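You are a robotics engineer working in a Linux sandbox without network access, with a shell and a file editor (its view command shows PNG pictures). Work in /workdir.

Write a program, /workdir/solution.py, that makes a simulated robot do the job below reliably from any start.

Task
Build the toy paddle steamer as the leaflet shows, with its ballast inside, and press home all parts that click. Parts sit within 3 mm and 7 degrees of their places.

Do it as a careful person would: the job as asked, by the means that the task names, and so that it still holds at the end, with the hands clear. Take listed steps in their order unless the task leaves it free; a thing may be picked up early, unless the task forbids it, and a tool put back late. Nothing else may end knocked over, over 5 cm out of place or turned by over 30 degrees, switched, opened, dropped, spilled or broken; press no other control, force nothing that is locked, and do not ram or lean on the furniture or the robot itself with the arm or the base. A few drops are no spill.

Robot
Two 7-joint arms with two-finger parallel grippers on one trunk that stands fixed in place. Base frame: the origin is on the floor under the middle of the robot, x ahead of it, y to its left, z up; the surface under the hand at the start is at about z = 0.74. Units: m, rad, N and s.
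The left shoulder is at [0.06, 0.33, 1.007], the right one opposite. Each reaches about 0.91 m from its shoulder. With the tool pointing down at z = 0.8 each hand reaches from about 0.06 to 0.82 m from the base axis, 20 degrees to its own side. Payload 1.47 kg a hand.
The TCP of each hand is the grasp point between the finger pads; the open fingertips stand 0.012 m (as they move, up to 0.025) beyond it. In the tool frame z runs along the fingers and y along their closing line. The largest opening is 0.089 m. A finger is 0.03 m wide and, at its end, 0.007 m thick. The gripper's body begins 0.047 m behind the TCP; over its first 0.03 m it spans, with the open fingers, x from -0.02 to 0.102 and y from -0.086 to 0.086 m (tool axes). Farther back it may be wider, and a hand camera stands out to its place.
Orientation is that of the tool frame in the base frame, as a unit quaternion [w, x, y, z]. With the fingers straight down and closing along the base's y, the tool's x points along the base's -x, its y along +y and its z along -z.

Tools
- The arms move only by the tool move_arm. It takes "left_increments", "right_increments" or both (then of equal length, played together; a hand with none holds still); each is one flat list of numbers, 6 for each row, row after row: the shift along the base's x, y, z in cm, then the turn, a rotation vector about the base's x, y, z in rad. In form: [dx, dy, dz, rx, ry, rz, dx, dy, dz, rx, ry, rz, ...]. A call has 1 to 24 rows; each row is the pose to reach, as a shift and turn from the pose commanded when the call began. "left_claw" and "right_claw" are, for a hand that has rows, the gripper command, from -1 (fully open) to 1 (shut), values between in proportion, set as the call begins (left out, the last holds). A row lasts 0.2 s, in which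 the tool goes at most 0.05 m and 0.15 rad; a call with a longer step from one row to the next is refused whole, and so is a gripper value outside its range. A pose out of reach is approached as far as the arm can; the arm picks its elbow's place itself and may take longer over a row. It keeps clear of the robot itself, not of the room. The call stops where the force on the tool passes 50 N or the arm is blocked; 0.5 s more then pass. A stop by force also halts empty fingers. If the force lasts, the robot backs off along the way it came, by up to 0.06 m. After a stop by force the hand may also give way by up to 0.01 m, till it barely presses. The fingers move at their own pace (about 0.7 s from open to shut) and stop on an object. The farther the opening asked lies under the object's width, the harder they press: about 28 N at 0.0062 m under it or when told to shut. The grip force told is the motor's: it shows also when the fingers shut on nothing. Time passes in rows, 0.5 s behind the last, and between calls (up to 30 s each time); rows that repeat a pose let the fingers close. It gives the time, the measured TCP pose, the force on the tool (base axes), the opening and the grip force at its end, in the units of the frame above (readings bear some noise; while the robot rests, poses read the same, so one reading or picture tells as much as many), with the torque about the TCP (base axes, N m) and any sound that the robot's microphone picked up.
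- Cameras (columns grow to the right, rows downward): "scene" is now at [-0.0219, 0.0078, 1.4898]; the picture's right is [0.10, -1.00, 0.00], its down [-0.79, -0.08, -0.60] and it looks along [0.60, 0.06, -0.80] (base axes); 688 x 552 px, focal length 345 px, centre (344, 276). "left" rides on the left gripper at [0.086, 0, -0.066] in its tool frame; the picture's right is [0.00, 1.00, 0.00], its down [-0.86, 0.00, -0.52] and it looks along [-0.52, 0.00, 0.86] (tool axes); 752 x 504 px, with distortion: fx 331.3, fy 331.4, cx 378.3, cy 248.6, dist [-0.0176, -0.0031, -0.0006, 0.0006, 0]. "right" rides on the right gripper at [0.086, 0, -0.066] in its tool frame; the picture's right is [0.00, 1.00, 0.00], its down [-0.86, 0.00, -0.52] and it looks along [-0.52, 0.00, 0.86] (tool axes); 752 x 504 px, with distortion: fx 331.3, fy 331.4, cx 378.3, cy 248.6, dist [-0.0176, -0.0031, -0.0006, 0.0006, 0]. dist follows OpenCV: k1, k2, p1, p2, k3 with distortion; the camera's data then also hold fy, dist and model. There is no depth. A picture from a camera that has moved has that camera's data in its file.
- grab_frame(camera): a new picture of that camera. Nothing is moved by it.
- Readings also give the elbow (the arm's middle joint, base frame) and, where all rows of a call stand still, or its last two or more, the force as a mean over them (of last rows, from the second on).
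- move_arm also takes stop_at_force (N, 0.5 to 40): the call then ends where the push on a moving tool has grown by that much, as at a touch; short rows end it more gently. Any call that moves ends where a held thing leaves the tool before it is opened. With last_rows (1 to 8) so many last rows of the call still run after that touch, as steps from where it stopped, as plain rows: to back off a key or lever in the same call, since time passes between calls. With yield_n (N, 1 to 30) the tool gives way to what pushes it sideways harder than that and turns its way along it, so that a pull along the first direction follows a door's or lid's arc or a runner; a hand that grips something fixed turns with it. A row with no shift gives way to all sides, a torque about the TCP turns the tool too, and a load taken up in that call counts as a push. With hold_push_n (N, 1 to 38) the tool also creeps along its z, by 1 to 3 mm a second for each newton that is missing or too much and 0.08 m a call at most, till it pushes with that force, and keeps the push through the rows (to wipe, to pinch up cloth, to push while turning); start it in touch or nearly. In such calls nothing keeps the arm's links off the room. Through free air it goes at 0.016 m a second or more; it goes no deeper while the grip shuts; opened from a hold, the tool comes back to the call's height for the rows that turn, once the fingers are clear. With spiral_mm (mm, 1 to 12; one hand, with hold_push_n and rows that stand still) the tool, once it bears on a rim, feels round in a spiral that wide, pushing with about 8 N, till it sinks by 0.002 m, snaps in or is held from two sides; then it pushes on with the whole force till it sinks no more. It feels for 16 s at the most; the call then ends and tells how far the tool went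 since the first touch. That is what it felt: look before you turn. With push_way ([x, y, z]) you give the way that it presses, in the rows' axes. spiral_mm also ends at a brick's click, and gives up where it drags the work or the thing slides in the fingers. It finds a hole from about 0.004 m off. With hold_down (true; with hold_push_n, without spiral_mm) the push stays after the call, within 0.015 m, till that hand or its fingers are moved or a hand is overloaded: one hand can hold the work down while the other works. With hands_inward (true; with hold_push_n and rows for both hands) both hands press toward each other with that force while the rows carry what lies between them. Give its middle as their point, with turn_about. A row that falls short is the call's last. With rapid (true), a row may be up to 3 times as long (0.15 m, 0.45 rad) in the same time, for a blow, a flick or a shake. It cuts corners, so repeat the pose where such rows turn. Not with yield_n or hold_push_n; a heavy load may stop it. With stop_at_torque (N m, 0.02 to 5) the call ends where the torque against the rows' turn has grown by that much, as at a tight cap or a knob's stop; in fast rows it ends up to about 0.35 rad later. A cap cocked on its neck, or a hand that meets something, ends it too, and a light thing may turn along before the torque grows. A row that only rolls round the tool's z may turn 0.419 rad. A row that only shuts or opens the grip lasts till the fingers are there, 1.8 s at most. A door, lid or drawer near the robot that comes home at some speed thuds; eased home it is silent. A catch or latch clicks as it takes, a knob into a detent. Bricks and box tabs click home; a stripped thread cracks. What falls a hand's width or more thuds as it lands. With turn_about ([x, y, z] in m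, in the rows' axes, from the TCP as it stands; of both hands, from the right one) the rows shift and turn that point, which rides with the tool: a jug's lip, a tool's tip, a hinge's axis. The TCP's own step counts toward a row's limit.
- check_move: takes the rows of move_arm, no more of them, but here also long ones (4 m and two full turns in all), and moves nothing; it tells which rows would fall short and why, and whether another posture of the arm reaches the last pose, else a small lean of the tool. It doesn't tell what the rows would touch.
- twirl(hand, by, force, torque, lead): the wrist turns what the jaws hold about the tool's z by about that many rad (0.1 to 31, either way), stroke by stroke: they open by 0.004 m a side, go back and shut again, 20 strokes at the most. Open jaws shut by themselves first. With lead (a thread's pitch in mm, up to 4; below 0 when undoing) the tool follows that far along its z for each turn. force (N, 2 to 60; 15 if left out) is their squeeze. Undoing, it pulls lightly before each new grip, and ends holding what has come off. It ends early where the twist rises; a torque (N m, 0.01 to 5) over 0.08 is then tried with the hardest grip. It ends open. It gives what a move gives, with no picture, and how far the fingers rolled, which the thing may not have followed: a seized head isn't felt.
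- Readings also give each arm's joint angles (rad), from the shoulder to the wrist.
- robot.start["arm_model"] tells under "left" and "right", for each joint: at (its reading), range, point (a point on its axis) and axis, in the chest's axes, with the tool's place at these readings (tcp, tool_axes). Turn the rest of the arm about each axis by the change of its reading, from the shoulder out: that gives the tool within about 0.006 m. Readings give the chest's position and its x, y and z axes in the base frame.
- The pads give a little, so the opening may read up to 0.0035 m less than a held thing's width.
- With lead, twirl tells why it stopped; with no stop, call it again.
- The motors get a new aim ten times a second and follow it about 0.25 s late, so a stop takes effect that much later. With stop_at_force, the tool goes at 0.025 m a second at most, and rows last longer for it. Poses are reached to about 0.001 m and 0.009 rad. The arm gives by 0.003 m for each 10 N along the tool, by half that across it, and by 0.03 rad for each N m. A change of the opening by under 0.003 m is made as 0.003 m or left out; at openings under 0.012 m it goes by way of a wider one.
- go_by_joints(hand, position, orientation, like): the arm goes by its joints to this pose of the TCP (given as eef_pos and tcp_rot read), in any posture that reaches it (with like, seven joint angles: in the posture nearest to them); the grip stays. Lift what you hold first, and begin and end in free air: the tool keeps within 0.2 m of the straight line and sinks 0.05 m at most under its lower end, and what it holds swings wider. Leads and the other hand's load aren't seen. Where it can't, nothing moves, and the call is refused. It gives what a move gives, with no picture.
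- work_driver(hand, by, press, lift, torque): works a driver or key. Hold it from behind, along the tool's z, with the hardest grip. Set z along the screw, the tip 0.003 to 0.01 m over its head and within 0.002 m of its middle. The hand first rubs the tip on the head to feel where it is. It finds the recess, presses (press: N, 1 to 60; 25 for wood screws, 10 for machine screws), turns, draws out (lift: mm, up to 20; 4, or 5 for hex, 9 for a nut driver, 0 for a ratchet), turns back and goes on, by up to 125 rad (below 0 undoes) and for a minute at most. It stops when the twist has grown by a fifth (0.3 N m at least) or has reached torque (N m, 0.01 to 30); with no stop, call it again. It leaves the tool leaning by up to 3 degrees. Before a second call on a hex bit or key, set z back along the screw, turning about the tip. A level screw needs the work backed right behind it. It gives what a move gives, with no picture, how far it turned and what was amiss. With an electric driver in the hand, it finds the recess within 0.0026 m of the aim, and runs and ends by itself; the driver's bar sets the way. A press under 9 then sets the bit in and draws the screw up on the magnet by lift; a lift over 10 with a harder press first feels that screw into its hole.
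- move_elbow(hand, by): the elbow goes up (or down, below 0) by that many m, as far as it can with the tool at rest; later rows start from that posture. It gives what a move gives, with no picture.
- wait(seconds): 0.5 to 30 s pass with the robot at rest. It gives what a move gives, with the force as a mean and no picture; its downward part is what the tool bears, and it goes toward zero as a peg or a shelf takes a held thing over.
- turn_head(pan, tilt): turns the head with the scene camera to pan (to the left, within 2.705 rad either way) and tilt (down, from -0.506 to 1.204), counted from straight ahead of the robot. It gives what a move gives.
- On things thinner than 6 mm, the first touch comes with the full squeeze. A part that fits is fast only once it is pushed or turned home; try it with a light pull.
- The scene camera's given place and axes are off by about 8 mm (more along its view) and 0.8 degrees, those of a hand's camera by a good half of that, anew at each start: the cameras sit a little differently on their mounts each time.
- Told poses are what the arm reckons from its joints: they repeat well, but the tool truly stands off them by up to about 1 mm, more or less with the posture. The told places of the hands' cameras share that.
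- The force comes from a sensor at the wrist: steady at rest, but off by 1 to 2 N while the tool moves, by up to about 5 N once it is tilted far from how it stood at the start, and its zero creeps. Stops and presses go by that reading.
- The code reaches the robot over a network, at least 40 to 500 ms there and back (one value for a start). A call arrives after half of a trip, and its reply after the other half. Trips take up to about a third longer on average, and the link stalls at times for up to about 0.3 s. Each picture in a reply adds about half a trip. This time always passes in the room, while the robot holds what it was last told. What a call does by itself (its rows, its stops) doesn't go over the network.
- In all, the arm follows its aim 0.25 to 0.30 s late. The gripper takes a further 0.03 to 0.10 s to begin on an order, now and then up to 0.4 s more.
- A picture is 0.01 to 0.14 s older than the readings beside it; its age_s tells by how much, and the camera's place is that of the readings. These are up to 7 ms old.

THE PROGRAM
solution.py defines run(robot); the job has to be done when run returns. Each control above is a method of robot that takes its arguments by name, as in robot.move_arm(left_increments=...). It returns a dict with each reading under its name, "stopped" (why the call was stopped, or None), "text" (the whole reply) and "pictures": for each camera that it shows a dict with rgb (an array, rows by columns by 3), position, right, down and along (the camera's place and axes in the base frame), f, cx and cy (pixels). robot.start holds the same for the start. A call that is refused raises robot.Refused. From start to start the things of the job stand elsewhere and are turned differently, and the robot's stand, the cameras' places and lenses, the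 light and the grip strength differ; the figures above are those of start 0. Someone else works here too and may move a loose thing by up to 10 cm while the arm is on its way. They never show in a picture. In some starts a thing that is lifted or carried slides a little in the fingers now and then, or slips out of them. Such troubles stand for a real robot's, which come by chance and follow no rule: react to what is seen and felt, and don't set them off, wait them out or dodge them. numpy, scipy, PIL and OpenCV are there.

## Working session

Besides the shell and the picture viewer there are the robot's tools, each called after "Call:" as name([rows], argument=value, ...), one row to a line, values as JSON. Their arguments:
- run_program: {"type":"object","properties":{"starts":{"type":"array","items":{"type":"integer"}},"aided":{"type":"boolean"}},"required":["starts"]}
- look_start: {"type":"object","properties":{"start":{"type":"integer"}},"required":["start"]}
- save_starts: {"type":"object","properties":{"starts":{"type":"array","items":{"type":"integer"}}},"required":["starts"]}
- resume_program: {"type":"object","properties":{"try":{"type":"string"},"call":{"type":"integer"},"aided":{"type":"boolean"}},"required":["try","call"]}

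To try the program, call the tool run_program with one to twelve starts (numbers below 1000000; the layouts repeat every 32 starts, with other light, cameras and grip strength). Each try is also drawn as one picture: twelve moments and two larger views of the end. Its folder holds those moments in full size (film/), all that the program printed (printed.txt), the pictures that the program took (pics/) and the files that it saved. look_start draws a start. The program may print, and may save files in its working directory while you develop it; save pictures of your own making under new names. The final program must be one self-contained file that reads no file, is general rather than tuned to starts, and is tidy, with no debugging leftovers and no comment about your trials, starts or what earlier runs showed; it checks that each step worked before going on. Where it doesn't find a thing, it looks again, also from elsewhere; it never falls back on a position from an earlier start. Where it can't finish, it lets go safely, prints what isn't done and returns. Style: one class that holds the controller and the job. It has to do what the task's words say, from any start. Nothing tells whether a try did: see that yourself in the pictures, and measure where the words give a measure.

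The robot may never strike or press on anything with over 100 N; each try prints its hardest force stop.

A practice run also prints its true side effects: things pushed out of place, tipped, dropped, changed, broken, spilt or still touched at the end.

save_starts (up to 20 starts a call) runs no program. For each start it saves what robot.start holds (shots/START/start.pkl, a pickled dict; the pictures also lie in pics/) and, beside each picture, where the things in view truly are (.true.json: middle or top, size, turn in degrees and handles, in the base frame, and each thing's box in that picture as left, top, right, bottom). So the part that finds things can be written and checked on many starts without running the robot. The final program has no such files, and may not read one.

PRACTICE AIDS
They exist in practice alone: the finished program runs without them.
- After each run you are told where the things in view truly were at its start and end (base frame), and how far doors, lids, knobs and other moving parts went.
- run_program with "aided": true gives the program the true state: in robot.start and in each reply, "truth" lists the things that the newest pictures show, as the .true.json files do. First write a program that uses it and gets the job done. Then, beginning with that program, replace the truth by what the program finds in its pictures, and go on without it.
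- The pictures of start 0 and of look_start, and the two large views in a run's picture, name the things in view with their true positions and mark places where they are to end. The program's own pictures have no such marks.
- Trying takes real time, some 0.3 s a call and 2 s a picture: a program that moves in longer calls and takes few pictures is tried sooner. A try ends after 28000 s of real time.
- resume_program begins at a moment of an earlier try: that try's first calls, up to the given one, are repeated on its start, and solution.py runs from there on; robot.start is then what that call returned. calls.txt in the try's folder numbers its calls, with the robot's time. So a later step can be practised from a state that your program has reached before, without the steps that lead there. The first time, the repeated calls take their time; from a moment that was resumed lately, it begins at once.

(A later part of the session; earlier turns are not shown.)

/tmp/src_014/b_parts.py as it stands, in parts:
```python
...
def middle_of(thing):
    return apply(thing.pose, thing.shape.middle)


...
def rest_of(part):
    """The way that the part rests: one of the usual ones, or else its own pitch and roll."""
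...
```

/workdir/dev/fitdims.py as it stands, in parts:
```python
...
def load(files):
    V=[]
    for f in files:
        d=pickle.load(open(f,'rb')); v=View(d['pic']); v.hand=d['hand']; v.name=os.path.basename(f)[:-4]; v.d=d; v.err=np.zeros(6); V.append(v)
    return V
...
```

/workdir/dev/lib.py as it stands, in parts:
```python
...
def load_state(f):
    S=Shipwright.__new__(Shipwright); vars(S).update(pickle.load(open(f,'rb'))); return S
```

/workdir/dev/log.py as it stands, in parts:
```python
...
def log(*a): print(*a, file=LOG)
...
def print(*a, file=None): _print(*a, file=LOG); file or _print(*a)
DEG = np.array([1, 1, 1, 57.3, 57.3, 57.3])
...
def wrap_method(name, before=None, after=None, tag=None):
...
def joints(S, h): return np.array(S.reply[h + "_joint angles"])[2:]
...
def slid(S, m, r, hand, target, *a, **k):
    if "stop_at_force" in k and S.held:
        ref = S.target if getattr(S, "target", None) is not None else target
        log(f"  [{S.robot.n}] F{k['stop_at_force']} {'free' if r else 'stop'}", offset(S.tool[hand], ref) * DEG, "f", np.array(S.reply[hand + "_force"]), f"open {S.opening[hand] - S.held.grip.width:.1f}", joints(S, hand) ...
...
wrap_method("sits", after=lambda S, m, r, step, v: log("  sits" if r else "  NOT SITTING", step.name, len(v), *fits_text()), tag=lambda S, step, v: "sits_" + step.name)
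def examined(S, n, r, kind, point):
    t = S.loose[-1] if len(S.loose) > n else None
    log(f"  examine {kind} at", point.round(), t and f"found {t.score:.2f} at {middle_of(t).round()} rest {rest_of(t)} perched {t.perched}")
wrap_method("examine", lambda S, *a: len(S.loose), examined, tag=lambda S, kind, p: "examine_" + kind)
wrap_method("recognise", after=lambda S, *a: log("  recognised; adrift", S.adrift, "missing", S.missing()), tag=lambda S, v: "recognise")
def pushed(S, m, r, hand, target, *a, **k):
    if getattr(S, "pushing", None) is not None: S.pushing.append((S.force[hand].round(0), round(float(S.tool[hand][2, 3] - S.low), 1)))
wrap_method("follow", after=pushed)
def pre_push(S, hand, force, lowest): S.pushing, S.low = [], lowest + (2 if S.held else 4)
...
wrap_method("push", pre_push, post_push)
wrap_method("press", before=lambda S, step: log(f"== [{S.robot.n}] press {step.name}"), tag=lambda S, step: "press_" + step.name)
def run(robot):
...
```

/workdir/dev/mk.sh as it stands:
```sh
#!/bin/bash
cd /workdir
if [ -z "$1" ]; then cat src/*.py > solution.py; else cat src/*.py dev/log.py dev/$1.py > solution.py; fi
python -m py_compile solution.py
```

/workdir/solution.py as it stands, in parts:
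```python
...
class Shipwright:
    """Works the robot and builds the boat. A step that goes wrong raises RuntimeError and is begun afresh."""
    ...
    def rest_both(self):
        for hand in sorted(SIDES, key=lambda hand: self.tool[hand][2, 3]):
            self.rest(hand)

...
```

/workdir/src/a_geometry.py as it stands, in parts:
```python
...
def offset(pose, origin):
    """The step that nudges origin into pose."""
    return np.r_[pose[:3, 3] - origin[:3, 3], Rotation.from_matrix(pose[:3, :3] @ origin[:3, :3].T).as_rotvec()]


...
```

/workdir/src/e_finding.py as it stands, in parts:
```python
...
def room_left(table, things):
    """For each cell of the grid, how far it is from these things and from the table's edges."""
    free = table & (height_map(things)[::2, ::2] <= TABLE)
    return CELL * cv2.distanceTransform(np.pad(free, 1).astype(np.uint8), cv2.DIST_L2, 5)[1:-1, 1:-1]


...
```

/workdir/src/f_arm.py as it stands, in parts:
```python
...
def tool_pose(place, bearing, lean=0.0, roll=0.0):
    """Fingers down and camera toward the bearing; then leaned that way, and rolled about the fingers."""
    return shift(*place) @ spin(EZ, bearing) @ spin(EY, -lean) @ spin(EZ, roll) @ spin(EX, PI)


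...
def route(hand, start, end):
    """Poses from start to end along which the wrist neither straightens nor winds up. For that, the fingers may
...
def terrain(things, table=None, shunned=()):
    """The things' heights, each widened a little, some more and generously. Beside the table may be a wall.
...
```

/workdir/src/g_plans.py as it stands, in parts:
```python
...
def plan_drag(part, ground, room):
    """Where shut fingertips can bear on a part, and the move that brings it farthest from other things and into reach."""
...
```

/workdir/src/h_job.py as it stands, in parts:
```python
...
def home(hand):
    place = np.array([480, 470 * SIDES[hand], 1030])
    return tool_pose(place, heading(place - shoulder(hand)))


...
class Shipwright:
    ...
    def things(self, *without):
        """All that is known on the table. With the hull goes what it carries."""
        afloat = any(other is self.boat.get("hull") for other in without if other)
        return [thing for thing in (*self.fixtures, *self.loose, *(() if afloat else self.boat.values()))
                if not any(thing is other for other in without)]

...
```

```bash
cd /workdir; python - <<'E'
import re
s=open('dev/log.py').read()
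s=s.replace("def examined(S, n, r, kind, point):","def examined(S, n, r, kind, point, least):").replace('tag=lambda S, kind, p: "examine_" + kind','tag=lambda S, kind, p, least: "examine_" + kind')
s=s.replace('''    if "stop_at_force" in k and S.held:''','''    if "stop_at_force" in k and S.held and (k["stop_at_force"] != 6 or not r):''')
s=s.replace('''def pushed(S, m, r, hand, target, *a, **k):
''','''def pushed(S, m, r, hand, target, *a, **k):
    if not r and not S.touched: log(f"      [{S.robot.n}] astray {hand}", offset(S.tool[hand], target[-1]) * DEG, S.joints[hand])
''')
s=s.replace('''wrap_method("press", before''','''wrap_method("unwind", before=lambda S, hand: log(f"      [{S.robot.n}] UNWIND {hand}", S.joints[hand]))
wrap_method("draw_out", after=lambda S, m, r, h, u: log(f"      [{S.robot.n}] draw_out free={r} unloaded {u:.1f} now", S.force[S.held.hand]))
wrap_method("press", before''')
open('dev/log.py','w').write(s)
E
cat dev/t_plan.py; cat dev/t_odd.py; dev/mk.sh none; (time python dev/t_plan.py 0,1,2) 2>&1 | tail -30
```

```text
N=__name__;__name__='x'; exec(open('/workdir/dev/t_fit.py').read())
def desc(w):
    A=w.part.pose@w.likeness@w.grip.tool; B=w.goal@w.grip.tool
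    return f"{w.hand[0]}{w.cost:.1f} t{np.degrees(np.arccos(-A[2,2])):.0f}/{np.degrees(np.arccos(-B[2,2])):.0f}>{w.rest}"
LEAF={1:(813,38,1.5),2:(848,31,3),3:(801,-48,1.5),5:(822,0,0),7:(896,147,3),8:(826,24,0),9:(826,-26,0),12:(920,-28,9),14:(858,62,10.5),15:(785,-81,-10.5),0:(795,77,0)}
def layout(s):
    TH=[new_thing(t.kind,t.pose) for t in (load_survey(s)[1] if os.path.exists(f'/workdir/runs/006_start{s}') else start_truth(s))]
    S=Shipwright.__new__(Shipwright); S.held=None; S.shunned=[]; S.tool={h:home(h) for h in SIDES}
    x,y,a=LEAF.get(s,(880,30,0)); S.fixtures=[new_thing('leaflet',shift(x,y,TABLE)@spin(EZ,rad(a)))]
    S.boat={'hull':[t for t in TH if t.kind=='hull'][0]}; S.loose=[t for t in TH if t.kind!='hull']; S.boat['hull'].aboard=np.eye(4)
    for t in S.loose: t.pose=settled(t.kind,t.pose)
    S.fixtures+=[new_thing('holder',shift(*t.pose[:2,3],TABLE)) for t in TH if t.kind=='mast']
    S.table=(GRID[...,0]>330)&(GRID[...,1]>-600)&(GRID[...,1]<660)
    return S
def press_cost(S,step):
    part, (height, forward, opening, turn) = S.boat[step.name], step.press
    tips = shift(forward, 0, height + tip_depth(opening)) @ spin(EX, PI)
    poses = np.array([likeness @ tips @ spin(EZ, angle) for likeness in likenesses(part.kind, part.pose) for angle in (turn, -turn, PI + turn, PI - turn)])
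    ground = terrain(S.things(), S.table)
    return min(awkwardness(hand, shift(z=1.5) @ poses, opening, 0, ground).min() for hand in SIDES)
def legs(S,ch):
    txt=''
    for leg in range(6):
        w=S.plan(ch)
        if not w: return txt+' NONE',None,leg
        txt+=' '+desc(w)
        if w.rest==SEATED: return txt,w,leg
        p=w.part; p.pose=released(p.kind,w.goal,w.rest); p.perched=False
    return txt+' LOOP',None,leg
def build(S,upto=None,out=None):
    out=[] if out is None else out
    hull=S.boat['hull']
    if remoteness(hull.pose)>EASY_REACH:
        o=S.things(hull); w=easiest_carry(hull,[berths(hull,room_left(S.table,o))],terrain(o,S.table))
        out.append(f'fetch {remoteness(hull.pose)[0]:.0f} '+(desc(w)+f' {remoteness(w.goal)[0]:.0f}' if w else 'NONE'))
        if w: S.moor_at(w.goal)
    for ch in STEPS:
        ch=list(ch)
        if ch[0].kind==upto: return ch
        while ch:
            P=[t for t in S.loose if t.kind==ch[0].kind]
            txt,w,leg=legs(S,ch)
            if w: st,p=w.step,w.part
            else: st=ch[0]; p=P[0] if P else None; txt+=' '+(str(middle_of(p)[:2].round()) if p else '?')
            S.loose=[t for t in S.loose if t is not p]; ch=[c for c in ch if c is not st]
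            t=S.boat[st.name]=new_thing(st.kind,S.boat[st.base].pose@st.seat); t.aboard=S.boat[st.base].aboard@st.seat
            pc=press_cost(S,st) if st.press else 0
            if pc>1.5: txt+=f' PRESS {pc:.1f}'
            if 'NONE [' in txt or leg or pc>1.5 or w and w.cost>3.5: out.append(st.kind+txt)
if N=='__main__':
  for s in map(int,sys.argv[1].split(',')):
    S=layout(s); out=[]; t0=time.time(); build(S,None,out)
    H=S.boat['hull'].pose
    print(s,round(time.time()-t0),'s hull',H[:2,3].round(),round(np.degrees(heading(H[:3,0]))),'; '.join(out),flush=True)
N0=__name__;__name__='x'; exec(open('/workdir/dev/t_plan.py').read())
for s in map(int,sys.argv[1].split(',')):
  for kind,rest in [('deck',OVERTURNED),('ballast',ON_SIDE),('cabin',OVERTURNED),('cabin',ON_SIDE),('cabin',LYING),('sun deck',OVERTURNED),('funnel',OVERTURNED),('funnel',UPRIGHT),('band',LYING),('wheelhouse',OVERTURNED),('wheelhouse',ON_SIDE),('wheelhouse',LYING),('roof',OVERTURNED),('ring',OVERTURNED),('barrel',OVERTURNED),('mast',LYING),('lamp',LYING)]:
    if kind=='deck' or len(sys.argv)>2 and kind not in sys.argv[2:]: continue
    S=layout(s); rng=np.random.default_rng(s)
    if not any(t.kind=='lamp' for t in S.loose): S.loose.append(new_thing('lamp',shift(400,-480,TABLE)))
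    hull=S.boat['hull']
    for st in JOINTS:
        if st.kind==kind: break
        S.loose.remove([t for t in S.loose if t.kind==st.kind][0]) if False else None
        p=[t for t in S.loose if t.kind==st.kind][0]; S.loose=[t for t in S.loose if t is not p]
        S.boat[st.name]=new_thing(st.kind,S.boat[st.base].pose@st.seat)
    P=[t for t in S.loose if t.kind==kind]; p=P[0]; S.loose=[t for t in S.loose if t is p or t.kind!=kind]
    p.pose=shift(*middle_of(p)[:2]+(np.array([-80,0]) if kind=="mast" else 0))@spin(EZ,rng.uniform(0,7))@resting(kind,rest)
    t0=time.time(); print(s,kind,rest,legs(S,[st])[0],round(time.time()-t0),'s',flush=True)
0 50 s hull [558.  14.] -95 funnel r4.0 t20/70>None; funnel r5.7 t10/10>(90, 0) l4.0 t20/70>None; barrel r7.1 t10/60>(20, 0) r1.7 t10/10>None; barrel r8.1 t10/60>(20, 0) l2.0 t20/20>None
1 43 s hull [525.  43.] -97 funnel r4.9 t10/10>(90, 0) r3.0 t10/80>None; funnel r5.5 t40/50>None; barrel r4.8 t10/80>None; barrel l7.2 t10/60>(20, 0) r2.2 t20/20>None
2 33 s hull [603.  98.] -70 funnel l4.6 t20/70>None; barrel l5.2 t10/80>None; barrel l8.3 t10/60>(20, 0) r2.1 t30/30>None

real	2m6.804s
user	2m6.556s
sys	0m1.461s
```

```bash
cd /workdir; cat dev/x_press.py | head -40; ls shots runs; sed -n 185,230p runs/014_start66/calls.txt | cut -c1-160; ls runs/014_start66/state*; cat dev/t_fk.py
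```

```text
import sys,pickle,numpy as np,glob
d=pickle.load(open('/workdir/runs/014_start76/v0216_sits_long_cabin.pkl','rb'))
P=[p for k,p in d['things'] if k=='cabin'][0]
src=''.join(open(f).read() for f in sorted(glob.glob('/workdir/src/*.py')))
src+=f'''
np.set_printoptions(suppress=True, linewidth=220, precision=1)
def run(robot):
    S = Shipwright(robot); hand = "left"; P = np.array({P.tolist()})
    x, y, opening, turn = {sys.argv[1]}
    tips = shift(x, y, 30 + tip_depth(opening)) @ spin(EX, PI)
    poses = [P @ tips @ spin(EZ, a) for a in (turn, -turn, PI + turn, PI - turn)]
    target = min(poses, key=lambda p: norm(p - S.tool[hand]))
    S.slide(hand, shift(z=35) @ target); S.grip(hand, opening); S.slide(hand, shift(z=8) @ target)
    S.slide(hand, shift(z=-2) @ target, 1.2, stop_at_force=4)
    f = S.follow
    def g(*a, **k):
        r = f(*a, **k); print(offset(S.tool[hand], target) * (1, 1, 1, 57, 57, 57), S.force[hand], np.array(S.reply["left_ft_torque"]) * 1000, round(S.opening[hand], 1), S.reply.get("heard"), S.reply["stopped"]); return r
    S.follow = g
    S.push(hand, PUSH_BY_TIPS, target[2, 3] - 3)
'''
open('/workdir/solution.py','w').write(src)
runs:
002_start1
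003_start0
004_start0
005_start0
006_start1
006_start12
006_start14
006_start15
006_start2
006_start3
006_start5
006_start7
006_start8
006_start9
007_start1
008_start0
008_start1
008_start2
008_start7
009_start0
009_start1
009_start2
009_start3
009_start4
009_start5
010_start6
010_start7
011_start0
011_start1
011_start10
011_start11
011_start2
011_start3
011_start4
011_start5
011_start8
011_start9
012_start2
013_start10
013_start12
013_start13
013_start14
013_start15
013_start2
013_start32
013_start33
013_start35
013_start36
013_start37
013_start9
014_start105
014_start106
014_start108
014_start66
014_start73
014_start74
014_start76
014_start98
015_start66
016_start76
017_start66
018_start66
019_start76
020_start76
021_start76
022_start76
023_start76

shots:
0
1
10
11
12
13
14
15
2
3
4
5
6
7
8
9
185 439.7 s go_by_joints
186 441.1 s move_arm
187 445.2 s move_arm
188 445.4 s grab_frame
189 446.4 s move_arm
190 450.8 s move_arm
191 452.3 s move_arm
192 454.0 s move_arm
193 459.1 s move_arm
194 461.1 s move_arm
195 462.3 s move_arm
196 465.1 s move_arm
197 466.7 s move_arm
198 468.2 s move_arm
199 471.0 s move_arm
200 473.0 s move_arm
201 474.1 s move_arm
202 475.5 s move_arm
203 476.8 s move_arm
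204 478.0 s move_arm
205 480.1 s move_arm
206 481.2 s move_arm
207 482.4 s move_arm
208 483.5 s move_arm
209 484.7 s move_arm
210 485.9 s move_arm
211 487.9 s move_arm
212 488.8 s move_arm
213 489.9 s move_arm
214 491.1 s move_arm
215 492.2 s move_arm
216 493.4 s move_arm
217 494.5 s move_arm
218 495.7 s move_arm
219 497.7 s move_arm
220 498.9 s move_arm
221 500.1 s move_arm
222 501.2 s move_arm
223 502.4 s move_arm
224 503.5 s move_arm
225 506.4 s move_arm
226 508.4 s move_arm
227 509.7 s move_arm
228 510.9 s move_arm
229 512.0 s move_arm
230 513.3 s move_arm
runs/014_start66/state0085.pkl
runs/014_start66/state0102.pkl
runs/014_start66/state0126.pkl
runs/014_start66/state0144.pkl
exec(open('/workdir/dev/lib.py').read())
st=pickle.load(open('/workdir/shots/0/start.pkl','rb'))
def fk(hand,q):
    m=st['arm_model'][hand]; P=frame(1000*np.array(m['tcp']),np.array(m['tool_axes']).T)
    for point,axis,turn in list(zip(m['point'],m['axis'],np.array(q)-m['at']))[::-1]:
        p=1000*np.array(point); P=shift(*p)@spin(np.array(axis),turn)@shift(*-p)@P
    return shift(z=1007)@P
if __name__=='__main__':
    q0=np.array([1.2,0.7,-0.38,1.11,2.99,-0.48,2.97]); P0=fk('right',q0); print(P0)
    place=P0[:3,3]
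    for name,pose in [('home',home('right'))]+[(l,tool_pose(place,heading(place-shoulder('right')),l)) for l in (0,.5,.9)]:
        q1=posture('right',pose).joints; print(name,q1,offset(fk('right',q1),pose))
        path=np.array([fk('right',q0+(q1-q0)*t)[:3,3] for t in np.linspace(0,1,11)])
        print('  ',path[:,2].round(), norm(path-np.linspace(path[0],path[-1],11),axis=1).round())
```

```bash
cd /workdir; cat > dev/x_rest.py <<'E'
import sys,pickle,numpy as np,glob
st=pickle.load(open('/workdir/shots/2/start.pkl','rb'))
src=''.join(open(f).read() for f in sorted(glob.glob('/workdir/src/*.py')))
src+=f'''
np.set_printoptions(suppress=True, linewidth=220, precision=2)
def run(robot):
    print("arm_model" in robot.start)
    if "arm_model" not in robot.start: robot.start["arm_model"] = {st['arm_model']!r}
    S = Shipwright(robot)
    f = S.follow
    def g(hand, poses, *a, **k):
        r = f(hand, poses, *a, **k); print(hand, len(poses), r, S.tool[hand][:3, 3].round(), offset(S.tool[hand], poses[-1]).round(1), S.joints[hand], S.reply["stopped"]); return r
    S.follow = g
    print(S.joints)
    S.rest_both()
    print(S.joints)
'''
open('/workdir/solution.py','w').write(src)
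E
python dev/x_rest.py
```

```text
(no output)
```

Call:
resume_program(try="014_start66", call=224, aided=true)

```text
start 66: the program ran to its end; ended at 521 s after 7 calls; force stops 0; side effects: steamer cabin is still touched; picture: runs/024_start66/film.png
truly, at the start (base frame, m): toy hull middle [0.595, 0.121, 0.76], turned -70.0 degrees; ballast block middle [0.472, 0.232, 0.748], turned -96.0 degrees; paddle wheel middle [0.526, 0.359, 0.762], turned -65.0 degrees; funnel band middle [0.413, 0.134, 0.747], turned -124.0 degrees; funnel band middle [0.545, -0.048, 0.747], turned 173.0 degrees; toy mast middle [0.551, -0.288, 0.781], turned -125.0 degrees; life ring middle [0.672, -0.155, 0.744], turned 88.0 degrees; main deck middle [0.752, 0.21, 0.753], turned -92.0 degrees; long cabin middle [0.583, 0.529, 0.755], turned 120.0 degrees; sun deck middle [0.454, 0.472, 0.752], turned 79.0 degrees; wheelhouse middle [0.401, -0.169, 0.753], turned 43.0 degrees; wheelhouse roof middle [0.733, -0.138, 0.747], turned -30.0 degrees; toy funnel middle [0.532, -0.126, 0.75], turned -169.0 degrees; toy barrel middle [0.63, -0.103, 0.749], turned 35.0 degrees; toy funnel middle [0.784, 0.055, 0.75], turned 131.0 degrees; toy barrel middle [0.465, -0.194, 0.749], turned 72.0 degrees
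truly, at the end (base frame, m): toy hull middle [0.596, 0.121, 0.76], turned -70.0 degrees; paddle wheel middle [0.557, 0.23, 0.77], turned -70.0 degrees; funnel band middle [0.413, 0.134, 0.747], turned -124.0 degrees; funnel band middle [0.545, -0.048, 0.747], turned 173.0 degrees; toy mast middle [0.551, -0.288, 0.781], turned -125.0 degrees; life ring middle [0.672, -0.155, 0.744], turned 88.0 degrees; main deck middle [0.604, 0.098, 0.782], turned -70.0 degrees; long cabin middle [0.463, -0.464, 1.007], turned -18.0 degrees; sun deck middle [0.454, 0.472, 0.752], turned 79.0 degrees; wheelhouse middle [0.401, -0.169, 0.753], turned 43.0 degrees; wheelhouse roof middle [0.733, -0.138, 0.747], turned -30.0 degrees; toy funnel middle [0.532, -0.126, 0.75], turned -169.0 degrees; toy barrel middle [0.63, -0.103, 0.749], turned 35.0 degrees; toy funnel middle [0.784, 0.055, 0.75], turned 131.0 degrees; toy barrel middle [0.465, -0.194, 0.749], turned 72.0 degrees; mast lamp middle [0.409, 0.182, 0.749], turned -58.0 degrees
True
{'left': array([-0.21, -0.12, -0.1 ,  1.99, -0.02,  1.27,  0.01]), 'right': array([-0.69,  0.41,  0.6 ,  1.7 ,  3.05, -1.01,  3.07])}
right 4 False [ 491. -395.  976.] [  0.4  -2.6 -53.5   0.   -0.    0. ] [-0.69  0.37  0.61  1.59  3.07 -1.15  3.05] None
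right 2 False [ 490. -396. 1004.] [ -0.1  -3.3 -26.    0.    0.    0. ] [-0.69  0.36  0.61  1.52  3.08 -1.23  3.05] None
right 1 False [ 490. -395. 1012.] [ -0.5  -3.  -17.5   0.    0.    0. ] [-0.69  0.36  0.61  1.5   3.08 -1.25  3.05] None
right 53 True [ 480. -471. 1030.] [ 0.  -0.6 -0.6  0.  -0.  -0. ] [-0.67 -0.13  0.32  2.    0.04  1.27 -0.04] None
{'left': array([-0.21, -0.12, -0.1 ,  1.99, -0.02,  1.27,  0.01]), 'right': array([-0.32, -0.12, -0.01,  2.  ,  0.  ,  1.27,  0.  ])}
```

Call:
resume_program(try="014_start66", call=194, aided=true)

```text
start 66: the program ran to its end; ended at 476 s after 5 calls; force stops 0; side effects: steamer cabin is still touched; picture: runs/025_start66/film.png
truly, at the start (base frame, m): toy hull middle [0.595, 0.121, 0.76], turned -70.0 degrees; ballast block middle [0.472, 0.232, 0.748], turned -96.0 degrees; paddle wheel middle [0.526, 0.359, 0.762], turned -65.0 degrees; funnel band middle [0.413, 0.134, 0.747], turned -124.0 degrees; funnel band middle [0.545, -0.048, 0.747], turned 173.0 degrees; toy mast middle [0.551, -0.288, 0.781], turned -125.0 degrees; life ring middle [0.672, -0.155, 0.744], turned 88.0 degrees; main deck middle [0.752, 0.21, 0.753], turned -92.0 degrees; long cabin middle [0.583, 0.529, 0.755], turned 120.0 degrees; sun deck middle [0.454, 0.472, 0.752], turned 79.0 degrees; wheelhouse middle [0.401, -0.169, 0.753], turned 43.0 degrees; wheelhouse roof middle [0.733, -0.138, 0.747], turned -30.0 degrees; toy funnel middle [0.532, -0.126, 0.75], turned -169.0 degrees; toy barrel middle [0.63, -0.103, 0.749], turned 35.0 degrees; toy funnel middle [0.784, 0.055, 0.75], turned 131.0 degrees; toy barrel middle [0.465, -0.194, 0.749], turned 72.0 degrees
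truly, at the end (base frame, m): toy hull middle [0.596, 0.121, 0.76], turned -70.0 degrees; paddle wheel middle [0.557, 0.23, 0.77], turned -70.0 degrees; funnel band middle [0.413, 0.134, 0.747], turned -124.0 degrees; funnel band middle [0.545, -0.048, 0.747], turned 173.0 degrees; toy mast middle [0.551, -0.288, 0.781], turned -125.0 degrees; life ring middle [0.672, -0.155, 0.744], turned 88.0 degrees; main deck middle [0.604, 0.098, 0.782], turned -70.0 degrees; long cabin middle [0.464, -0.464, 1.006], turned -18.0 degrees; sun deck middle [0.454, 0.472, 0.752], turned 79.0 degrees; wheelhouse middle [0.401, -0.169, 0.753], turned 43.0 degrees; wheelhouse roof middle [0.733, -0.138, 0.747], turned -30.0 degrees; toy funnel middle [0.532, -0.126, 0.75], turned -169.0 degrees; toy barrel middle [0.63, -0.103, 0.749], turned 35.0 degrees; toy funnel middle [0.784, 0.055, 0.75], turned 131.0 degrees; toy barrel middle [0.465, -0.194, 0.749], turned 72.0 degrees; mast lamp middle [0.409, 0.182, 0.749], turned -58.0 degrees
True
{'left': array([-0.21, -0.12, -0.1 ,  1.99, -0.02,  1.27,  0.01]), 'right': array([ 1.33,  0.84, -0.53,  1.34,  3.04, -0.18,  3.08])}
right 6 True [ 526.  212. 1029.] [ 0.3 -0.8 -0.8 -0.   0.  -0. ] [ 1.16  0.7  -0.34  1.02  2.99 -0.57  2.94] None
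right 44 True [ 480. -470. 1031.] [ 0.2 -0.3  0.6  0.  -0.   0. ] [ 0.21 -0.14 -0.5   1.99 -0.07  1.27  0.05] None
{'left': array([-0.21, -0.12, -0.1 ,  1.99, -0.02,  1.27,  0.01]), 'right': array([-0.3 , -0.12, -0.02,  2.  ,  0.  ,  1.27, -0.  ])}
```

```bash
cd /workdir; cat > /tmp/t.py <<'E'
exec(open('/workdir/dev/lib.py').read())
S=load_state('/workdir/runs/014_start108/state0401.pkl')
for p in S.loose: print(p.kind,middle_of(p).round(),rest_of(p))
part=[p for p in S.loose if p.kind=='funnel'][0]
others=S.things(part)
t=time.time(); way=plan_drag(part, terrain(others, S.table, []), room_left(S.table, others)); print(time.time()-t, way and (way.hand,way.cost,way.move,way.pose))
# route speed
t=time.time()
for i in range(10): p=route('left',home('left'),tool_pose((700,0,800),-0.5,0.6,1.0))
print((time.time()-t)/10)
E
python /tmp/t.py
```

```text
wheelhouse [ 725. -107.  753.] (0, 0)
roof [505. -97. 748.] (0, 0)
ring [ 680. -279.  744.] (0, 0)
lamp [ 633. -469.  749.] (0, 0)
mast [ 759. -377.  781.] (0, 0)
band [ 544. -233.  747.] (0, 0)
band [ 469. -324.  747.] (0, 0)
barrel [ 613. -321.  749.] (90, 0)
barrel [ 742. -210.  749.] (90, 0)
funnel [878. -54. 750.] (90, 0)
0.17868447303771973 ('right', np.float64(22.951715533824988), array([-27.46,   5.46,   0.  ]), array([[  0.45,  -0.45,   0.77, 860.22],
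       [ -0.87,  -0.42,   0.26, -68.93],
       [  0.21,  -0.79,  -0.58, 783.31],
       [  0.  ,   0.  ,   0.  ,   1.  ]]))
0.015340542793273926
```

```bash
cd /workdir; dev/mk.sh drop; rm -rf /tmp/src_026; cp -r src /tmp/src_026
```

```text
(no output)
```

Call:
run_program(starts=[2,9,10,12,35,36,66,74], aided=true)

```text
start 2: the program ran to its end; ended at 1127 s after 546 calls; force stops 0; side effects: none; picture: runs/026_start2/film.png
truly, at the start (base frame, m): toy hull middle [0.595, 0.121, 0.76], turned -70.0 degrees; ballast block middle [0.472, 0.232, 0.748], turned -96.0 degrees; paddle wheel middle [0.526, 0.359, 0.762], turned -65.0 degrees; funnel band middle [0.413, 0.134, 0.747], turned -124.0 degrees; funnel band middle [0.545, -0.048, 0.747], turned 173.0 degrees; toy mast middle [0.551, -0.288, 0.781], turned -125.0 degrees; life ring middle [0.672, -0.155, 0.744], turned 88.0 degrees; main deck middle [0.752, 0.21, 0.753], turned -92.0 degrees; long cabin middle [0.583, 0.529, 0.755], turned 120.0 degrees; sun deck middle [0.454, 0.472, 0.752], turned 79.0 degrees; wheelhouse middle [0.401, -0.169, 0.753], turned 43.0 degrees; wheelhouse roof middle [0.733, -0.138, 0.747], turned -30.0 degrees; toy funnel middle [0.532, -0.126, 0.75], turned -169.0 degrees; toy barrel middle [0.63, -0.103, 0.749], turned 35.0 degrees; toy funnel middle [0.784, 0.055, 0.75], turned 131.0 degrees; toy barrel middle [0.465, -0.194, 0.749], turned 72.0 degrees
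truly, at the end (base frame, m): toy hull middle [0.595, 0.128, 0.76], turned -72.0 degrees; paddle wheel middle [0.558, 0.239, 0.77], turned -72.0 degrees; funnel band middle [0.576, 0.185, 0.846], turned -166.0 degrees; funnel band middle [0.585, 0.158, 0.846], turned 164.0 degrees; toy mast middle [0.625, 0.034, 0.816], turned -150.0 degrees; life ring middle [0.625, 0.033, 0.783], turned -1.0 degrees; main deck middle [0.602, 0.106, 0.782], turned -72.0 degrees; long cabin middle [0.588, 0.149, 0.794], turned 108.0 degrees; sun deck middle [0.588, 0.149, 0.813], turned -72.0 degrees; wheelhouse middle [0.598, 0.12, 0.826], turned 108.0 degrees; wheelhouse roof middle [0.598, 0.12, 0.841], turned 108.0 degrees; toy funnel middle [0.576, 0.185, 0.836], turned 108.0 degrees; toy barrel middle [0.63, 0.077, 0.79], turned 124.0 degrees; toy funnel middle [0.585, 0.157, 0.836], turned -132.0 degrees; toy barrel middle [0.596, 0.066, 0.79], turned -131.0 degrees; mast lamp middle [0.625, 0.034, 0.852], turned -85.0 degrees
Setback: the funnel has slipped out of the fingers.
Setback: the fingers met something over the funnel.
The paddle steamer is built.

start 9: the program ran to its end; ended at 956 s after 378 calls; force stops 0; side effects: none; picture: runs/026_start9/film.png
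truly, at the start (base frame, m): toy hull middle [0.6, -0.059, 0.76], turned -93.0 degrees; ballast block middle [0.544, 0.345, 0.748], turned 31.0 degrees; paddle wheel middle [0.442, 0.102, 0.762], turned -67.0 degrees; funnel band middle [0.727, -0.158, 0.747], turned -169.0 degrees; funnel band middle [0.468, 0.01, 0.747], turned 178.0 degrees; toy mast middle [0.58, -0.37, 0.781], turned -94.0 degrees; life ring middle [0.73, -0.295, 0.744], turned 15.0 degrees; main deck middle [0.669, 0.183, 0.753], turned -17.0 degrees; long cabin middle [0.542, 0.465, 0.755], turned -120.0 degrees; sun deck middle [0.763, 0.375, 0.752], turned 28.0 degrees; wheelhouse middle [0.436, -0.143, 0.753], turned -71.0 degrees; wheelhouse roof middle [0.494, -0.248, 0.747], turned 38.0 degrees; toy funnel middle [0.637, -0.27, 0.75], turned 168.0 degrees; toy barrel middle [0.539, -0.48, 0.749], turned -4.0 degrees; toy funnel middle [0.829, -0.337, 0.75], turned 96.0 degrees; toy barrel middle [0.719, -0.08, 0.749], turned 13.0 degrees
truly, at the end (base frame, m): toy hull middle [0.602, -0.062, 0.76], turned -94.0 degrees; paddle wheel middle [0.611, 0.053, 0.77], turned -94.0 degrees; funnel band middle [0.727, -0.158, 0.747], turned -169.0 degrees; funnel band middle [0.468, 0.01, 0.747], turned 178.0 degrees; toy mast middle [0.58, -0.37, 0.781], turned -94.0 degrees; life ring middle [0.73, -0.295, 0.744], turned 15.0 degrees; main deck middle [0.6, -0.086, 0.782], turned -94.0 degrees; long cabin middle [0.604, -0.04, 0.794], turned 86.0 degrees; sun deck middle [0.604, -0.04, 0.813], turned -94.0 degrees; wheelhouse middle [0.436, -0.143, 0.753], turned -71.0 degrees; wheelhouse roof middle [0.494, -0.248, 0.747], turned 38.0 degrees; toy funnel middle [0.606, -0.003,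 0.836], turned 85.0 degrees; toy barrel middle [0.539, -0.48, 0.749], turned -4.0 degrees; toy funnel middle [0.847, -0.406, 0.75], turned 166.0 degrees; toy barrel middle [0.719, -0.08, 0.749], turned 13.0 degrees; mast lamp middle [0.5, -0.377, 0.749], turned 39.0 degrees
Setback: the funnel has slipped out of the fingers.
Setback: the funnel cannot be gripped where it lies.
Setback: the funnel cannot be gripped where it lies.
Setback: the funnel cannot be gripped where it lies.
Setback: the funnel cannot be gripped where it lies.
Setback: the funnel cannot be gripped where it lies.
Not done: the fore funnel is not fitted; the aft band is not fitted; the fore band is not fitted; the wheelhouse is not fitted; the roof is not fitted; the life ring is not fitted; the port barrel is not fitted; the starboard barrel is not fitted; the mast is not fitted; the mast lamp is not fitted.

start 10: the program ran to its end; ended at 1243 s after 575 calls; force stops 0; side effects: none; picture: runs/026_start10/film.png
truly, at the start (base frame, m): toy hull middle [0.601, 0.178, 0.76], turned 168.0 degrees; ballast block middle [0.399, 0.166, 0.748], turned 34.0 degrees; paddle wheel middle [0.389, 0.361, 0.762], turned -92.0 degrees; funnel band middle [0.353, 0.066, 0.747], turned -21.0 degrees; funnel band middle [0.52, -0.348, 0.747], turned 154.0 degrees; toy mast middle [0.485, -0.116, 0.781], turned -77.0 degrees; life ring middle [0.412, -0.091, 0.744], turned -17.0 degrees; main deck middle [0.646, 0.496, 0.753], turned -95.0 degrees; long cabin middle [0.51, 0.318, 0.755], turned -111.0 degrees; sun deck middle [0.517, 0.448, 0.752], turned -74.0 degrees; wheelhouse middle [0.499, -0.189, 0.753], turned -9.0 degrees; wheelhouse roof middle [0.527, 0.029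, 0.747], turned 26.0 degrees; toy funnel middle [0.718, -0.132, 0.75], turned -176.0 degrees; toy barrel middle [0.684, -0.077, 0.749], turned -4.0 degrees; toy funnel middle [0.399, -0.278, 0.75], turned 138.0 degrees; toy barrel middle [0.591, -0.056, 0.749], turned -51.0 degrees
truly, at the end (base frame, m): toy hull middle [0.61, 0.177, 0.76], turned 167.0 degrees; paddle wheel middle [0.723, 0.152, 0.77], turned 167.0 degrees; funnel band middle [0.667, 0.164, 0.846], turned 10.0 degrees; funnel band middle [0.639, 0.171, 0.846], turned -38.0 degrees; toy mast middle [0.513, 0.199, 0.816], turned -46.0 degrees; life ring middle [0.513, 0.199, 0.783], turned -23.0 degrees; main deck middle [0.587, 0.182, 0.782], turned 167.0 degrees; long cabin middle [0.632, 0.172, 0.794], turned 167.0 degrees; sun deck middle [0.632, 0.172, 0.813], turned 167.0 degrees; wheelhouse middle [0.601, 0.179, 0.826], turned -13.0 degrees; wheelhouse roof middle [0.601, 0.179, 0.841], turned -13.0 degrees; toy funnel middle [0.668, 0.164, 0.836], turned -11.0 degrees; toy barrel middle [0.555, 0.208, 0.79], turned -117.0 degrees; toy funnel middle [0.639, 0.171, 0.836], turned 107.0 degrees; toy barrel middle [0.548, 0.172, 0.79], turned 138.0 degrees; mast lamp middle [0.513, 0.199, 0.852], turned 148.0 degrees
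Setback: the wheel is not where it was.
The paddle steamer is built.

start 12: the program ran to its end; ended at 1091 s after 573 calls; force stops 0; side effects: none; picture: runs/026_start12/film.png
truly, at the start (base frame, m): toy hull middle [0.653, 0.06, 0.76], turned -15.0 degrees; ballast block middle [0.613, 0.235, 0.748], turned -119.0 degrees; paddle wheel middle [0.508, 0.193, 0.762], turned -77.0 degrees; funnel band middle [0.544, -0.232, 0.747], turned 141.0 degrees; funnel band middle [0.468, -0.323, 0.747], turned -27.0 degrees; toy mast middle [0.76, -0.377, 0.781], turned -94.0 degrees; life ring middle [0.68, -0.278, 0.744], turned 76.0 degrees; main deck middle [0.804, 0.328, 0.753], turned -42.0 degrees; long cabin middle [0.606, 0.388, 0.755], turned -90.0 degrees; sun deck middle [0.507, 0.386, 0.752], turned -147.0 degrees; wheelhouse middle [0.725, -0.106, 0.753], turned 42.0 degrees; wheelhouse roof middle [0.505, -0.096, 0.747], turned -77.0 degrees; toy funnel middle [0.595, -0.059, 0.75], turned 107.0 degrees; toy barrel middle [0.613, -0.32, 0.749], turned -68.0 degrees; toy funnel middle [0.513, -0.167, 0.75], turned -72.0 degrees; toy barrel middle [0.742, -0.209, 0.749], turned -101.0 degrees
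truly, at the end (base frame, m): toy hull middle [0.585, 0.084, 0.76], turned 48.0 degrees; paddle wheel middle [0.506, -0.002, 0.77], turned -132.0 degrees; funnel band middle [0.544, 0.04, 0.846], turned 159.0 degrees; funnel band middle [0.564, 0.061, 0.846], turned 19.0 degrees; toy mast middle [0.653, 0.157, 0.816], turned -15.0 degrees; life ring middle [0.652, 0.158, 0.783], turned 164.0 degrees; main deck middle [0.601, 0.101, 0.782], turned 48.0 degrees; long cabin middle [0.57, 0.067, 0.794], turned -132.0 degrees; sun deck middle [0.57, 0.067, 0.813], turned 48.0 degrees; wheelhouse middle [0.591, 0.09, 0.826], turned 48.0 degrees; wheelhouse roof middle [0.591, 0.09, 0.841], turned 47.0 degrees; toy funnel middle [0.565, 0.061, 0.836], turned 107.0 degrees; toy barrel middle [0.612, 0.14, 0.79], turned 153.0 degrees; toy funnel middle [0.545, 0.04, 0.836], turned -52.0 degrees; toy barrel middle [0.639, 0.116, 0.79], turned -178.0 degrees; mast lamp middle [0.653, 0.157, 0.852], turned 39.0 degrees
Setback: the deck has slipped out of the fingers.
The paddle steamer is built.

start 35: the program ran to its end; ended at 1027 s after 540 calls; force stops 0; side effects: none; picture: runs/026_start35/film.png
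truly, at the start (base frame, m): toy hull middle [0.615, 0.044, 0.76], turned 154.0 degrees; ballast block middle [0.465, -0.209, 0.748], turned -142.0 degrees; paddle wheel middle [0.41, 0.186, 0.762], turned -64.0 degrees; funnel band middle [0.673, -0.288, 0.747], turned 128.0 degrees; funnel band middle [0.424, -0.485, 0.747], turned -47.0 degrees; toy mast middle [0.701, -0.348, 0.781], turned -102.0 degrees; life ring middle [0.693, -0.097, 0.744], turned 175.0 degrees; main deck middle [0.71, 0.324, 0.753], turned 2.0 degrees; long cabin middle [0.541, 0.325, 0.755], turned 106.0 degrees; sun deck middle [0.412, 0.417, 0.752], turned 34.0 degrees; wheelhouse middle [0.464, -0.293, 0.753], turned 103.0 degrees; wheelhouse roof middle [0.465, -0.105, 0.747], turned 26.0 degrees; toy funnel middle [0.577, -0.323, 0.75], turned 68.0 degrees; toy barrel middle [0.422, 0.094, 0.749], turned 66.0 degrees; toy funnel middle [0.398, -0.391, 0.75], turned -70.0 degrees; toy barrel middle [0.534, -0.394, 0.749], turned -144.0 degrees
truly, at the end (base frame, m): toy hull middle [0.587, 0.04, 0.76], turned 105.0 degrees; paddle wheel middle [0.617, -0.071, 0.77], turned -75.0 degrees; funnel band middle [0.594, 0.011, 0.846], turned -111.0 degrees; funnel band middle [0.602, -0.017, 0.846], turned 88.0 degrees; toy mast middle [0.562, 0.137, 0.816], turned -56.0 degrees; life ring middle [0.561, 0.137, 0.783], turned -160.0 degrees; main deck middle [0.581, 0.064, 0.782], turned 105.0 degrees; long cabin middle [0.592, 0.019, 0.794], turned 105.0 degrees; sun deck middle [0.592, 0.019, 0.813], turned 105.0 degrees; wheelhouse middle [0.584, 0.049, 0.826], turned -75.0 degrees; wheelhouse roof middle [0.585, 0.049, 0.841], turned 105.0 degrees; toy funnel middle [0.594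, 0.011, 0.836], turned 135.0 degrees; toy barrel middle [0.589, 0.103, 0.79], turned 60.0 degrees; toy funnel middle [0.602, -0.017, 0.836], turned -75.0 degrees; toy barrel middle [0.554, 0.094, 0.79], turned 150.0 degrees; mast lamp middle [0.562, 0.137, 0.852], turned 179.0 degrees
The paddle steamer is built.

start 36: the program ran to its end; ended at 1781 s after 693 calls; force stops 0; side effects: none; picture: runs/026_start36/film.png
truly, at the start (base frame, m): toy hull middle [0.564, 0.016, 0.76], turned -90.0 degrees; ballast block middle [0.652, 0.183, 0.748], turned -15.0 degrees; paddle wheel middle [0.521, 0.27, 0.762], turned -106.0 degrees; funnel band middle [0.369, -0.194, 0.747], turned -160.0 degrees; funnel band middle [0.696, -0.044, 0.747], turned -86.0 degrees; toy mast middle [0.542, -0.337, 0.781], turned -121.0 degrees; life ring middle [0.769, -0.317, 0.744], turned -85.0 degrees; main deck middle [0.691, 0.335, 0.753], turned -78.0 degrees; long cabin middle [0.554, 0.484, 0.755], turned -79.0 degrees; sun deck middle [0.393, 0.37, 0.752], turned -77.0 degrees; wheelhouse middle [0.435, -0.182, 0.753], turned 27.0 degrees; wheelhouse roof middle [0.445, 0.138, 0.747], turned 151.0 degrees; toy funnel middle [0.569, -0.185, 0.75], turned -19.0 degrees; toy barrel middle [0.443, -0.39, 0.749], turned 175.0 degrees; toy funnel middle [0.702, 0.069, 0.75], turned 1.0 degrees; toy barrel middle [0.484, 0.059, 0.749], turned 115.0 degrees
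truly, at the end (base frame, m): toy hull middle [0.569, 0.019, 0.76], turned -91.0 degrees; paddle wheel middle [0.572, 0.135, 0.77], turned -91.0 degrees; funnel band middle [0.57, 0.048, 0.846], turned -177.0 degrees; funnel band middle [0.57, 0.078, 0.846], turned -57.0 degrees; toy mast middle [0.567, -0.081, 0.816], turned -92.0 degrees; life ring middle [0.567, -0.081, 0.783], turned -55.0 degrees; main deck middle [0.568, -0.005, 0.782], turned -91.0 degrees; long cabin middle [0.569, 0.041, 0.794], turned 89.0 degrees; sun deck middle [0.569, 0.041, 0.813], turned -91.0 degrees; wheelhouse middle [0.569, 0.01, 0.826], turned 89.0 degrees; wheelhouse roof middle [0.569, 0.01, 0.841], turned -91.0 degrees; toy funnel middle [0.57, 0.078, 0.836], turned 149.0 degrees; toy barrel middle [0.549, -0.041, 0.791], turned -43.0 degrees; toy funnel middle [0.569, 0.049, 0.836], turned -28.0 degrees; toy barrel middle [0.586, -0.042, 0.79], turned -138.0 degrees; mast lamp middle [0.567, -0.081, 0.852], turned -12.0 degrees
Setback: the funnel has slipped out of the fingers.
Setback: the barrel is not where it was.
Setback: the barrel has slipped out of the fingers.
Setback: the barrel cannot be gripped where it lies.
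The paddle steamer is built.

start 66: the program ran to its end; ended at 1559 s after 722 calls; force stops 0; side effects: none; picture: runs/026_start66/film.png
truly, at the start (base frame, m): toy hull middle [0.595, 0.121, 0.76], turned -70.0 degrees; ballast block middle [0.472, 0.232, 0.748], turned -96.0 degrees; paddle wheel middle [0.526, 0.359, 0.762], turned -65.0 degrees; funnel band middle [0.413, 0.134, 0.747], turned -124.0 degrees; funnel band middle [0.545, -0.048, 0.747], turned 173.0 degrees; toy mast middle [0.551, -0.288, 0.781], turned -125.0 degrees; life ring middle [0.672, -0.155, 0.744], turned 88.0 degrees; main deck middle [0.752, 0.21, 0.753], turned -92.0 degrees; long cabin middle [0.583, 0.529, 0.755], turned 120.0 degrees; sun deck middle [0.454, 0.472, 0.752], turned 79.0 degrees; wheelhouse middle [0.401, -0.169, 0.753], turned 43.0 degrees; wheelhouse roof middle [0.733, -0.138, 0.747], turned -30.0 degrees; toy funnel middle [0.532, -0.126, 0.75], turned -169.0 degrees; toy barrel middle [0.63, -0.103, 0.749], turned 35.0 degrees; toy funnel middle [0.784, 0.055, 0.75], turned 131.0 degrees; toy barrel middle [0.465, -0.194, 0.749], turned 72.0 degrees
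truly, at the end (base frame, m): toy hull middle [0.6, 0.12, 0.76], turned -71.0 degrees; paddle wheel middle [0.561, 0.23, 0.77], turned -71.0 degrees; funnel band middle [0.581, 0.176, 0.846], turned -165.0 degrees; funnel band middle [0.59, 0.149, 0.846], turned 162.0 degrees; toy mast middle [0.633, 0.026, 0.816], turned -7.0 degrees; life ring middle [0.633, 0.025, 0.783], turned 107.0 degrees; main deck middle [0.608, 0.097, 0.782], turned -71.0 degrees; long cabin middle [0.593, 0.141, 0.794], turned 109.0 degrees; sun deck middle [0.593, 0.141, 0.813], turned -71.0 degrees; wheelhouse middle [0.603, 0.112, 0.826], turned 109.0 degrees; wheelhouse roof middle [0.603, 0.112, 0.841], turned 109.0 degrees; toy funnel middle [0.581, 0.176, 0.836], turned 109.0 degrees; toy barrel middle [0.637, 0.069, 0.791], turned 125.0 degrees; toy funnel middle [0.59, 0.148, 0.836], turned -115.0 degrees; toy barrel middle [0.603, 0.058, 0.79], turned -131.0 degrees; mast lamp middle [0.633, 0.026, 0.852], turned -84.0 degrees
Setback: HARNESS odd ballast.
Setback: HARNESS odd cabin.
Setback: HARNESS odd mast.
Setback: the mast is not where it was.
The paddle steamer is built.

start 74: the program ran to its end; ended at 1672 s after 721 calls; force stops 0; side effects: none; picture: runs/026_start74/film.png
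truly, at the start (base frame, m): toy hull middle [0.601, 0.178, 0.76], turned 168.0 degrees; ballast block middle [0.399, 0.166, 0.748], turned 34.0 degrees; paddle wheel middle [0.389, 0.361, 0.762], turned -92.0 degrees; funnel band middle [0.353, 0.066, 0.747], turned -21.0 degrees; funnel band middle [0.52, -0.348, 0.747], turned 154.0 degrees; toy mast middle [0.485, -0.116, 0.781], turned -77.0 degrees; life ring middle [0.412, -0.091, 0.744], turned -17.0 degrees; main deck middle [0.646, 0.496, 0.753], turned -95.0 degrees; long cabin middle [0.51, 0.318, 0.755], turned -111.0 degrees; sun deck middle [0.517, 0.448, 0.752], turned -74.0 degrees; wheelhouse middle [0.499, -0.189, 0.753], turned -9.0 degrees; wheelhouse roof middle [0.527, 0.029, 0.747], turned 26.0 degrees; toy funnel middle [0.718, -0.132, 0.75], turned -176.0 degrees; toy barrel middle [0.684, -0.077, 0.749], turned -4.0 degrees; toy funnel middle [0.399, -0.278, 0.75], turned 138.0 degrees; toy barrel middle [0.591, -0.056, 0.749], turned -51.0 degrees
truly, at the end (base frame, m): toy hull middle [0.609, 0.184, 0.76], turned 164.0 degrees; paddle wheel middle [0.721, 0.153, 0.77], turned 164.0 degrees; funnel band middle [0.666, 0.168, 0.846], turned 9.0 degrees; funnel band middle [0.638, 0.176, 0.846], turned -36.0 degrees; toy mast middle [0.485, -0.116, 0.781], turned -77.0 degrees; life ring middle [0.412, -0.091, 0.744], turned -17.0 degrees; main deck middle [0.586, 0.191, 0.782], turned 164.0 degrees; long cabin middle [0.63, 0.178, 0.794], turned -16.0 degrees; sun deck middle [0.63, 0.178, 0.813], turned 164.0 degrees; wheelhouse middle [0.6, 0.187, 0.826], turned 164.0 degrees; wheelhouse roof middle [0.598, 0.18, 0.845], turned -13.0 degrees; toy funnel middle [0.666, 0.168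, 0.836], turned -15.0 degrees; toy barrel middle [0.684, -0.077, 0.749], turned -4.0 degrees; toy funnel middle [0.638, 0.176, 0.836], turned 103.0 degrees; toy barrel middle [0.591, -0.056, 0.749], turned -51.0 degrees; mast lamp middle [0.393, -0.179, 0.749], turned 101.0 degrees
Setback: HARNESS odd cabin.
Setback: HARNESS odd wheelhouse.
Setback: HARNESS odd roof.
Setback: the roof is not in its seat.
Setback: the roof cannot be gripped where it lies.
Setback: the roof cannot be gripped where it lies.
Setback: the roof cannot be gripped where it lies.
Setback: the roof cannot be gripped where it lies.
Not done: the roof is not fitted; the life ring is not fitted; the port barrel is not fitted; the starboard barrel is not fitted; the mast is not fitted; the mast lamp is not fitted.
```

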